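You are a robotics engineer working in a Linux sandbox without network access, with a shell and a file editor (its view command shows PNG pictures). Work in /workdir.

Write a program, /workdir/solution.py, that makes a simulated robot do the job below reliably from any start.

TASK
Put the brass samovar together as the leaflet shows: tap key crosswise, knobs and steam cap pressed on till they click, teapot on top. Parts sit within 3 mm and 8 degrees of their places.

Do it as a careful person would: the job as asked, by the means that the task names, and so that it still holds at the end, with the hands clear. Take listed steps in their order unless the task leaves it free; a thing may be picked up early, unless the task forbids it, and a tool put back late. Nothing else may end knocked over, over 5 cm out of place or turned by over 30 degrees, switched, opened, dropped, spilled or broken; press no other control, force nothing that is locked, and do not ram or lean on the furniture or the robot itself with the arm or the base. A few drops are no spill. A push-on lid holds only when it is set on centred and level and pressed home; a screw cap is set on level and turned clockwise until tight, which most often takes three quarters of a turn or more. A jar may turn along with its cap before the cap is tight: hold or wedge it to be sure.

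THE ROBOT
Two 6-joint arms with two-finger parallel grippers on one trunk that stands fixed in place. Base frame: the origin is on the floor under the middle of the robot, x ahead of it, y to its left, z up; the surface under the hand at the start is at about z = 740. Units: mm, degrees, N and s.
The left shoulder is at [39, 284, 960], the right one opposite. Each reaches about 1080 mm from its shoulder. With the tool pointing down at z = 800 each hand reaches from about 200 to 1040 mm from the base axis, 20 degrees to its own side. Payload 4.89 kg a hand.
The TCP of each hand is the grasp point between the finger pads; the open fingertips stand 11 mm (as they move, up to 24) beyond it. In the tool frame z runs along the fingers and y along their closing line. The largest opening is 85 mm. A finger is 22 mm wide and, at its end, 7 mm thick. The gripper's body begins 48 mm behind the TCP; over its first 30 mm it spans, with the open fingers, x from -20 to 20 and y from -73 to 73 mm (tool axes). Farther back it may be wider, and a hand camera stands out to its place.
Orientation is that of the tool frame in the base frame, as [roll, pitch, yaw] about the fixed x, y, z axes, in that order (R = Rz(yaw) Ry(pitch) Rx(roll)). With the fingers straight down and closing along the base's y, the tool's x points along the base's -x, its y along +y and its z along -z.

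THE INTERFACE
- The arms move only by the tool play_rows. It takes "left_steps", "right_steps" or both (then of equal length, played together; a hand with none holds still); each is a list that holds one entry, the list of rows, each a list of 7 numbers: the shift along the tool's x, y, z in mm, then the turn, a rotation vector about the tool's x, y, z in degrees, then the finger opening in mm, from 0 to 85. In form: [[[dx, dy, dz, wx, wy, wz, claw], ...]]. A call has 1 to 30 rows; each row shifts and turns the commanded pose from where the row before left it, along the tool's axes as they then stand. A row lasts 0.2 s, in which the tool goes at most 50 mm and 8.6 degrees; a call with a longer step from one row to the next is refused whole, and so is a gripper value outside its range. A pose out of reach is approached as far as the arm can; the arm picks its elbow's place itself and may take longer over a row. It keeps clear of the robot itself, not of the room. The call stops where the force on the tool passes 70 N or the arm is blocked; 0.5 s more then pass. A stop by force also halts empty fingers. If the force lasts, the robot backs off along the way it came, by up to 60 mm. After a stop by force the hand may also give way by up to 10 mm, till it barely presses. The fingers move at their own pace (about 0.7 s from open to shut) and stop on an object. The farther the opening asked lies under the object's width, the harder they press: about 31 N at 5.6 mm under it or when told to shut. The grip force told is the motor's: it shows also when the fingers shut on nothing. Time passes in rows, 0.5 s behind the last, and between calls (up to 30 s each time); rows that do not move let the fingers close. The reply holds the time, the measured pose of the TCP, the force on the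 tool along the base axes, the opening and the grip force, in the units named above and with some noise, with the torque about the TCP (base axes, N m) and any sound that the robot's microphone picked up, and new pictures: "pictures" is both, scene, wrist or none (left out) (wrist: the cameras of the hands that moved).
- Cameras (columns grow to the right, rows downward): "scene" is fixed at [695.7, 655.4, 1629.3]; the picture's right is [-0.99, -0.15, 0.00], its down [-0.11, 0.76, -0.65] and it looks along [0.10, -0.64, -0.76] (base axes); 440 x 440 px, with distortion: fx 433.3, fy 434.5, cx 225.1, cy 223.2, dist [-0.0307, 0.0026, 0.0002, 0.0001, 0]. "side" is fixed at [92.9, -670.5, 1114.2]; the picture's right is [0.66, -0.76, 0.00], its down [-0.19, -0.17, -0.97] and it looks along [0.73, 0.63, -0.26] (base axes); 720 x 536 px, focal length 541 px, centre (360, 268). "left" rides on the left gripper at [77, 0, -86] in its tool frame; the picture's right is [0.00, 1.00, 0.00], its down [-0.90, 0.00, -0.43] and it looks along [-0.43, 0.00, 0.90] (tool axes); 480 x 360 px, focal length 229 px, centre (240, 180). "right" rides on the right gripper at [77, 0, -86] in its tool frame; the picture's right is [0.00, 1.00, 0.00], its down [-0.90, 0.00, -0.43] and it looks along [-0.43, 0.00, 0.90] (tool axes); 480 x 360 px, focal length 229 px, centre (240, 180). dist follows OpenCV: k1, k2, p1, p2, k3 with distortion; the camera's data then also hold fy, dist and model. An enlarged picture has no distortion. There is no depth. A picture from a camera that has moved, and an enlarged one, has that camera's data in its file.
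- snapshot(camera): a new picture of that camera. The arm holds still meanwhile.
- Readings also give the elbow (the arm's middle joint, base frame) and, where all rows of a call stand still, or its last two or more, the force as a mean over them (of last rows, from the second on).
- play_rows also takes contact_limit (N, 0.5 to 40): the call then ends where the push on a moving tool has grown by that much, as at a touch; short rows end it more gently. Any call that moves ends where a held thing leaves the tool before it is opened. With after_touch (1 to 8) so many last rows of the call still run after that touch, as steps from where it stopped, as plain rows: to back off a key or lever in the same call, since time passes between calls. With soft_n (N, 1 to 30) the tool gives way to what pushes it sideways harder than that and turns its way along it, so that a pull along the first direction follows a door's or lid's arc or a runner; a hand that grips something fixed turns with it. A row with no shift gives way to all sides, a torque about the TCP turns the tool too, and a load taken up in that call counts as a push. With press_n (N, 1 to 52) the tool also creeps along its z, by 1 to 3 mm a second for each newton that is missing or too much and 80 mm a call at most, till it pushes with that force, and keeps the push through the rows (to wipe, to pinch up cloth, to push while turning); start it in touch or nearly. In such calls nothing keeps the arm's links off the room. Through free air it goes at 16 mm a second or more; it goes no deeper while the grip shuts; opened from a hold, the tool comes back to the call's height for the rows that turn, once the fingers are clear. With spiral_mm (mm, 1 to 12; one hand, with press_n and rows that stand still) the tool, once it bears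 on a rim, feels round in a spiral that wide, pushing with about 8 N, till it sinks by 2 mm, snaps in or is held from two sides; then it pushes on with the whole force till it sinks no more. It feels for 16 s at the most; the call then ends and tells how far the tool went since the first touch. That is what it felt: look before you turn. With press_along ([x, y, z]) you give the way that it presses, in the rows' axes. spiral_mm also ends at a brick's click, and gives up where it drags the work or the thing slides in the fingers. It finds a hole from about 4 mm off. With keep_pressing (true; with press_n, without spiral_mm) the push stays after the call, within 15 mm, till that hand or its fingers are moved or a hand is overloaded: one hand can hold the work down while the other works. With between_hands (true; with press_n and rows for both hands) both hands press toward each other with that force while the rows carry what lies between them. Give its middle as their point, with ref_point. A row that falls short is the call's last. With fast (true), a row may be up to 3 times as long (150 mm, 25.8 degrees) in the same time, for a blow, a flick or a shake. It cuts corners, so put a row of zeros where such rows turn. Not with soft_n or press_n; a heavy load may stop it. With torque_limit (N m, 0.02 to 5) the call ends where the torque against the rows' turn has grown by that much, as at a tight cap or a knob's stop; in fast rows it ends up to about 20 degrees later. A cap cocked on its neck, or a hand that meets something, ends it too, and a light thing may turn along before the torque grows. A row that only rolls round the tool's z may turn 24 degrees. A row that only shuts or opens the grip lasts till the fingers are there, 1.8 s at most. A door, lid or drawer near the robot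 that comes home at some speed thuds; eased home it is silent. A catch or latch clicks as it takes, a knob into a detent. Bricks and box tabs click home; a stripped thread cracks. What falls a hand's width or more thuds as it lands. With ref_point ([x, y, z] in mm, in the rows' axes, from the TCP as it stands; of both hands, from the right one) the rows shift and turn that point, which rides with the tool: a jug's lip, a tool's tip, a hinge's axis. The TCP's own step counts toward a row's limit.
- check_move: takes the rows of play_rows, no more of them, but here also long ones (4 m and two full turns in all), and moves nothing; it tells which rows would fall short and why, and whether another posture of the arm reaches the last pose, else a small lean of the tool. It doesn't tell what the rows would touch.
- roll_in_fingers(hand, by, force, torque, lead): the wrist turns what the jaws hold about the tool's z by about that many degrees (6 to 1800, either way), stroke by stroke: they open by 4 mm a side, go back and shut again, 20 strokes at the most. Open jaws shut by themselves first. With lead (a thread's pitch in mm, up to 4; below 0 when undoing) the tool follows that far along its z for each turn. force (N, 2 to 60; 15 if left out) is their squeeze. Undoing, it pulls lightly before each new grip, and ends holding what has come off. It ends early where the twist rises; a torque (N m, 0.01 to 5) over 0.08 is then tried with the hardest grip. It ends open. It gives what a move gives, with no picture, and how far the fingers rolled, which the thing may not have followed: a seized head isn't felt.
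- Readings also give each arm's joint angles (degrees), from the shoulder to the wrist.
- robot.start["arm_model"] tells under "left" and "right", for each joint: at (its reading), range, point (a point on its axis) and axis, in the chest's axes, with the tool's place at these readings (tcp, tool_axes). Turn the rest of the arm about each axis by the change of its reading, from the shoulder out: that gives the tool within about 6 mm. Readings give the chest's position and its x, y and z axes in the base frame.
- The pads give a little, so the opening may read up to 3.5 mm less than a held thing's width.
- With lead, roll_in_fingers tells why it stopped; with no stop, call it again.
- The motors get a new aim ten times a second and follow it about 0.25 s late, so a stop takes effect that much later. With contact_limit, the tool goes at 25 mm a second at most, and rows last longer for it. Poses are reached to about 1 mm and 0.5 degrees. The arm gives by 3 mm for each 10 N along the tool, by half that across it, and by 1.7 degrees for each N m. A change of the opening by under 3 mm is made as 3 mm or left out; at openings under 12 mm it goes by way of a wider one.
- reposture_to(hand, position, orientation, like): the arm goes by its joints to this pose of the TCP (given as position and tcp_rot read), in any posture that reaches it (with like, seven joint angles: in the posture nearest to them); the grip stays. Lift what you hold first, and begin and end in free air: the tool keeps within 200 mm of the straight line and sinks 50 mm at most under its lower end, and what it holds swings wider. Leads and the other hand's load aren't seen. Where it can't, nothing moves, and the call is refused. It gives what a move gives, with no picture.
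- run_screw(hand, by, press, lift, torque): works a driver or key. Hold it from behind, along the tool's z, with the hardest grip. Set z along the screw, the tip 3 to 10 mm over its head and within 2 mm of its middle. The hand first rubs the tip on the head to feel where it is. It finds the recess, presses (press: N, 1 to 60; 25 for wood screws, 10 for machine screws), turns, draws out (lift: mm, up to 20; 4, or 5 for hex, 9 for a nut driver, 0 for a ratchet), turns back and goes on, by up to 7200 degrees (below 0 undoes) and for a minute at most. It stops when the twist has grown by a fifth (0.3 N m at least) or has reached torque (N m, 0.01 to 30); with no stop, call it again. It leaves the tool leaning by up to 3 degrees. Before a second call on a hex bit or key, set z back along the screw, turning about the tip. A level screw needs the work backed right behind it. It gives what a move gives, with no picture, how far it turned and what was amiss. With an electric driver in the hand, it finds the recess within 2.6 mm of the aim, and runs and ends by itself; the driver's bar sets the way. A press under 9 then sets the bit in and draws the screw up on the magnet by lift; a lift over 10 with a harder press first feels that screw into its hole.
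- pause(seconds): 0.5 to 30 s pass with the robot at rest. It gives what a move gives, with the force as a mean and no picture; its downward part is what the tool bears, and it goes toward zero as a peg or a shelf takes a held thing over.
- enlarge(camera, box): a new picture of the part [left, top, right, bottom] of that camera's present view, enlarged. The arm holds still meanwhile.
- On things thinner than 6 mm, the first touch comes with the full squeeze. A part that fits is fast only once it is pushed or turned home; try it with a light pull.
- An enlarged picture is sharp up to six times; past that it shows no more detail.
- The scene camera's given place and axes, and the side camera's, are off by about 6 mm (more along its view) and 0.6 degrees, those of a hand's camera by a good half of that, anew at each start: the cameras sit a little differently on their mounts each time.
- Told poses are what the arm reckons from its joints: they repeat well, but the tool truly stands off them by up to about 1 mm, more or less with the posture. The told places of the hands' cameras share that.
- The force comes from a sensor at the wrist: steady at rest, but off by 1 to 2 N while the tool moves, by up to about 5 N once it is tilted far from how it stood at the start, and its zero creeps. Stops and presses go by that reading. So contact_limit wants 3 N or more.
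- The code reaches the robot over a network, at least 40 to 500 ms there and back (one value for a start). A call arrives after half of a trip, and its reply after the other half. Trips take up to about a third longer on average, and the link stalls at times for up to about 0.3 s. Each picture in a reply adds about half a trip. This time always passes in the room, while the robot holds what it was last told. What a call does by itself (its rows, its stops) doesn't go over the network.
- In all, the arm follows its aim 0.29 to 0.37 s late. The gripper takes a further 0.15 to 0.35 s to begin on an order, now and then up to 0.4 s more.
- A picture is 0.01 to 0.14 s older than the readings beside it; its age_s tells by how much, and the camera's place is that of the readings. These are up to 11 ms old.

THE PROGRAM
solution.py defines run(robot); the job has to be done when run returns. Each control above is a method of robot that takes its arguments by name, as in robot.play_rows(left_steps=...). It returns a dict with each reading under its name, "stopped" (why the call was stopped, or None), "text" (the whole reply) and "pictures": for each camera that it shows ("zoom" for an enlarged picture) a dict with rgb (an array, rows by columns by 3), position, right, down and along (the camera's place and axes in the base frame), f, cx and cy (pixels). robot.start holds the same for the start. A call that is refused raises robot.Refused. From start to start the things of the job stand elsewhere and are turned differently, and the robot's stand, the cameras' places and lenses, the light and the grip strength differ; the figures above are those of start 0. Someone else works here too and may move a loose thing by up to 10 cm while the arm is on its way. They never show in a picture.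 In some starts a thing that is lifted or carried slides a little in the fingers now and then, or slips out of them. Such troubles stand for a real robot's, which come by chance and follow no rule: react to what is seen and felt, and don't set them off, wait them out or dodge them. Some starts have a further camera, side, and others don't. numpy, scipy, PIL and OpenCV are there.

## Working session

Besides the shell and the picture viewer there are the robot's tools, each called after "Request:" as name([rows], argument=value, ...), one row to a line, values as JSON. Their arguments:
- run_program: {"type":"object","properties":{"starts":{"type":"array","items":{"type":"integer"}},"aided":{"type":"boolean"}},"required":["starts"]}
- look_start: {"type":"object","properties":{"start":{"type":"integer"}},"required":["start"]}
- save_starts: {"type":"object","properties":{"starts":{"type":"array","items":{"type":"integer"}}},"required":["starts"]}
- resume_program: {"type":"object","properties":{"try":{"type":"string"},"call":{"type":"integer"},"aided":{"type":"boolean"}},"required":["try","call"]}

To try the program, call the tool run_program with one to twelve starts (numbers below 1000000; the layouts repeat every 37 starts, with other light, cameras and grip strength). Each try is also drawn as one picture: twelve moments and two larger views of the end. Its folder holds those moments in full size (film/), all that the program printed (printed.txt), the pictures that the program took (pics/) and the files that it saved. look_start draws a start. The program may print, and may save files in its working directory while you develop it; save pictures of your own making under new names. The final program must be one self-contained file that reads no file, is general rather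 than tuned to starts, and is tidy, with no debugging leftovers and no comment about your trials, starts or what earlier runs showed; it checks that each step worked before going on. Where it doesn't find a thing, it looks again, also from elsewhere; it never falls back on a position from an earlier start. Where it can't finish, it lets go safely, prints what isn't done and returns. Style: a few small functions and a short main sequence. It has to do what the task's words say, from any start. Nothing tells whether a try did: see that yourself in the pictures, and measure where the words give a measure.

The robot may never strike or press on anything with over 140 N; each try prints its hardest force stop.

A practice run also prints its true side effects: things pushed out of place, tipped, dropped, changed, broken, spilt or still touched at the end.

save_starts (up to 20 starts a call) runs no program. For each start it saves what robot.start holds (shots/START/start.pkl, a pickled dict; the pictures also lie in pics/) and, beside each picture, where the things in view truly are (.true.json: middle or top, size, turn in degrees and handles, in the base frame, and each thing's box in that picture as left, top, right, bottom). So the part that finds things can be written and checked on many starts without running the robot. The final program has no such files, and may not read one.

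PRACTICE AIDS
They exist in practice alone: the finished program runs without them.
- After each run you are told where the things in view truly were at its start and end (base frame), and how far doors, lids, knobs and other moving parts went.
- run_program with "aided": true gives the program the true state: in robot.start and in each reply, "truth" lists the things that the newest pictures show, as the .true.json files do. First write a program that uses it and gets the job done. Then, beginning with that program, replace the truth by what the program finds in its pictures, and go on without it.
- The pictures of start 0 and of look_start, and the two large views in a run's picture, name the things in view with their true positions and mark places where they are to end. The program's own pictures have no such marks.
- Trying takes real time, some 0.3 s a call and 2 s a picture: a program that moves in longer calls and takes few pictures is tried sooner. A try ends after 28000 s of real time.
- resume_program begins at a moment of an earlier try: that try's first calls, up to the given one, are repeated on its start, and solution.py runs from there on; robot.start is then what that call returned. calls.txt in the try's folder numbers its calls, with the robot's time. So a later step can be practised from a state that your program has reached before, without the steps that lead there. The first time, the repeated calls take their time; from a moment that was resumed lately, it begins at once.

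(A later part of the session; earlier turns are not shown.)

View /workdir/sheet57.png

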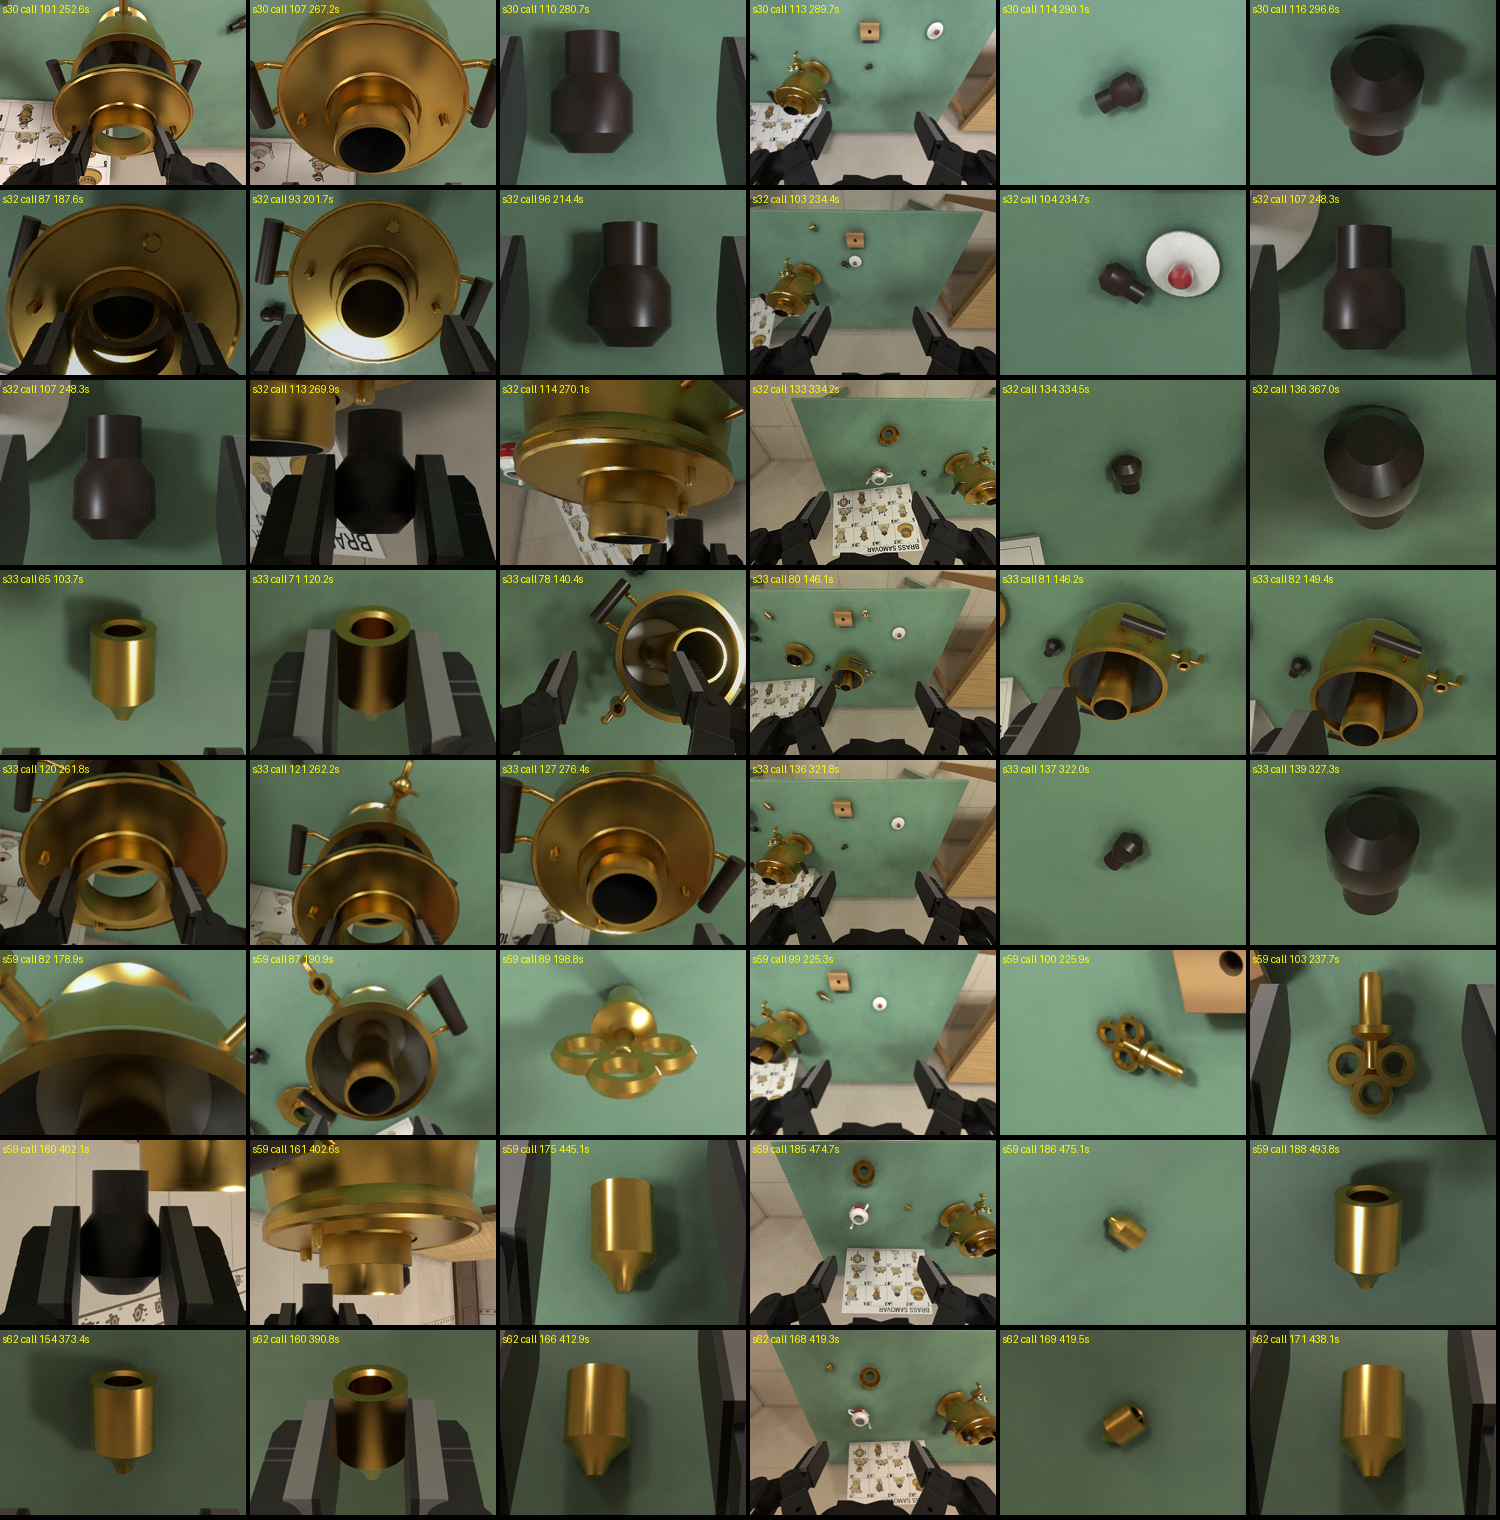

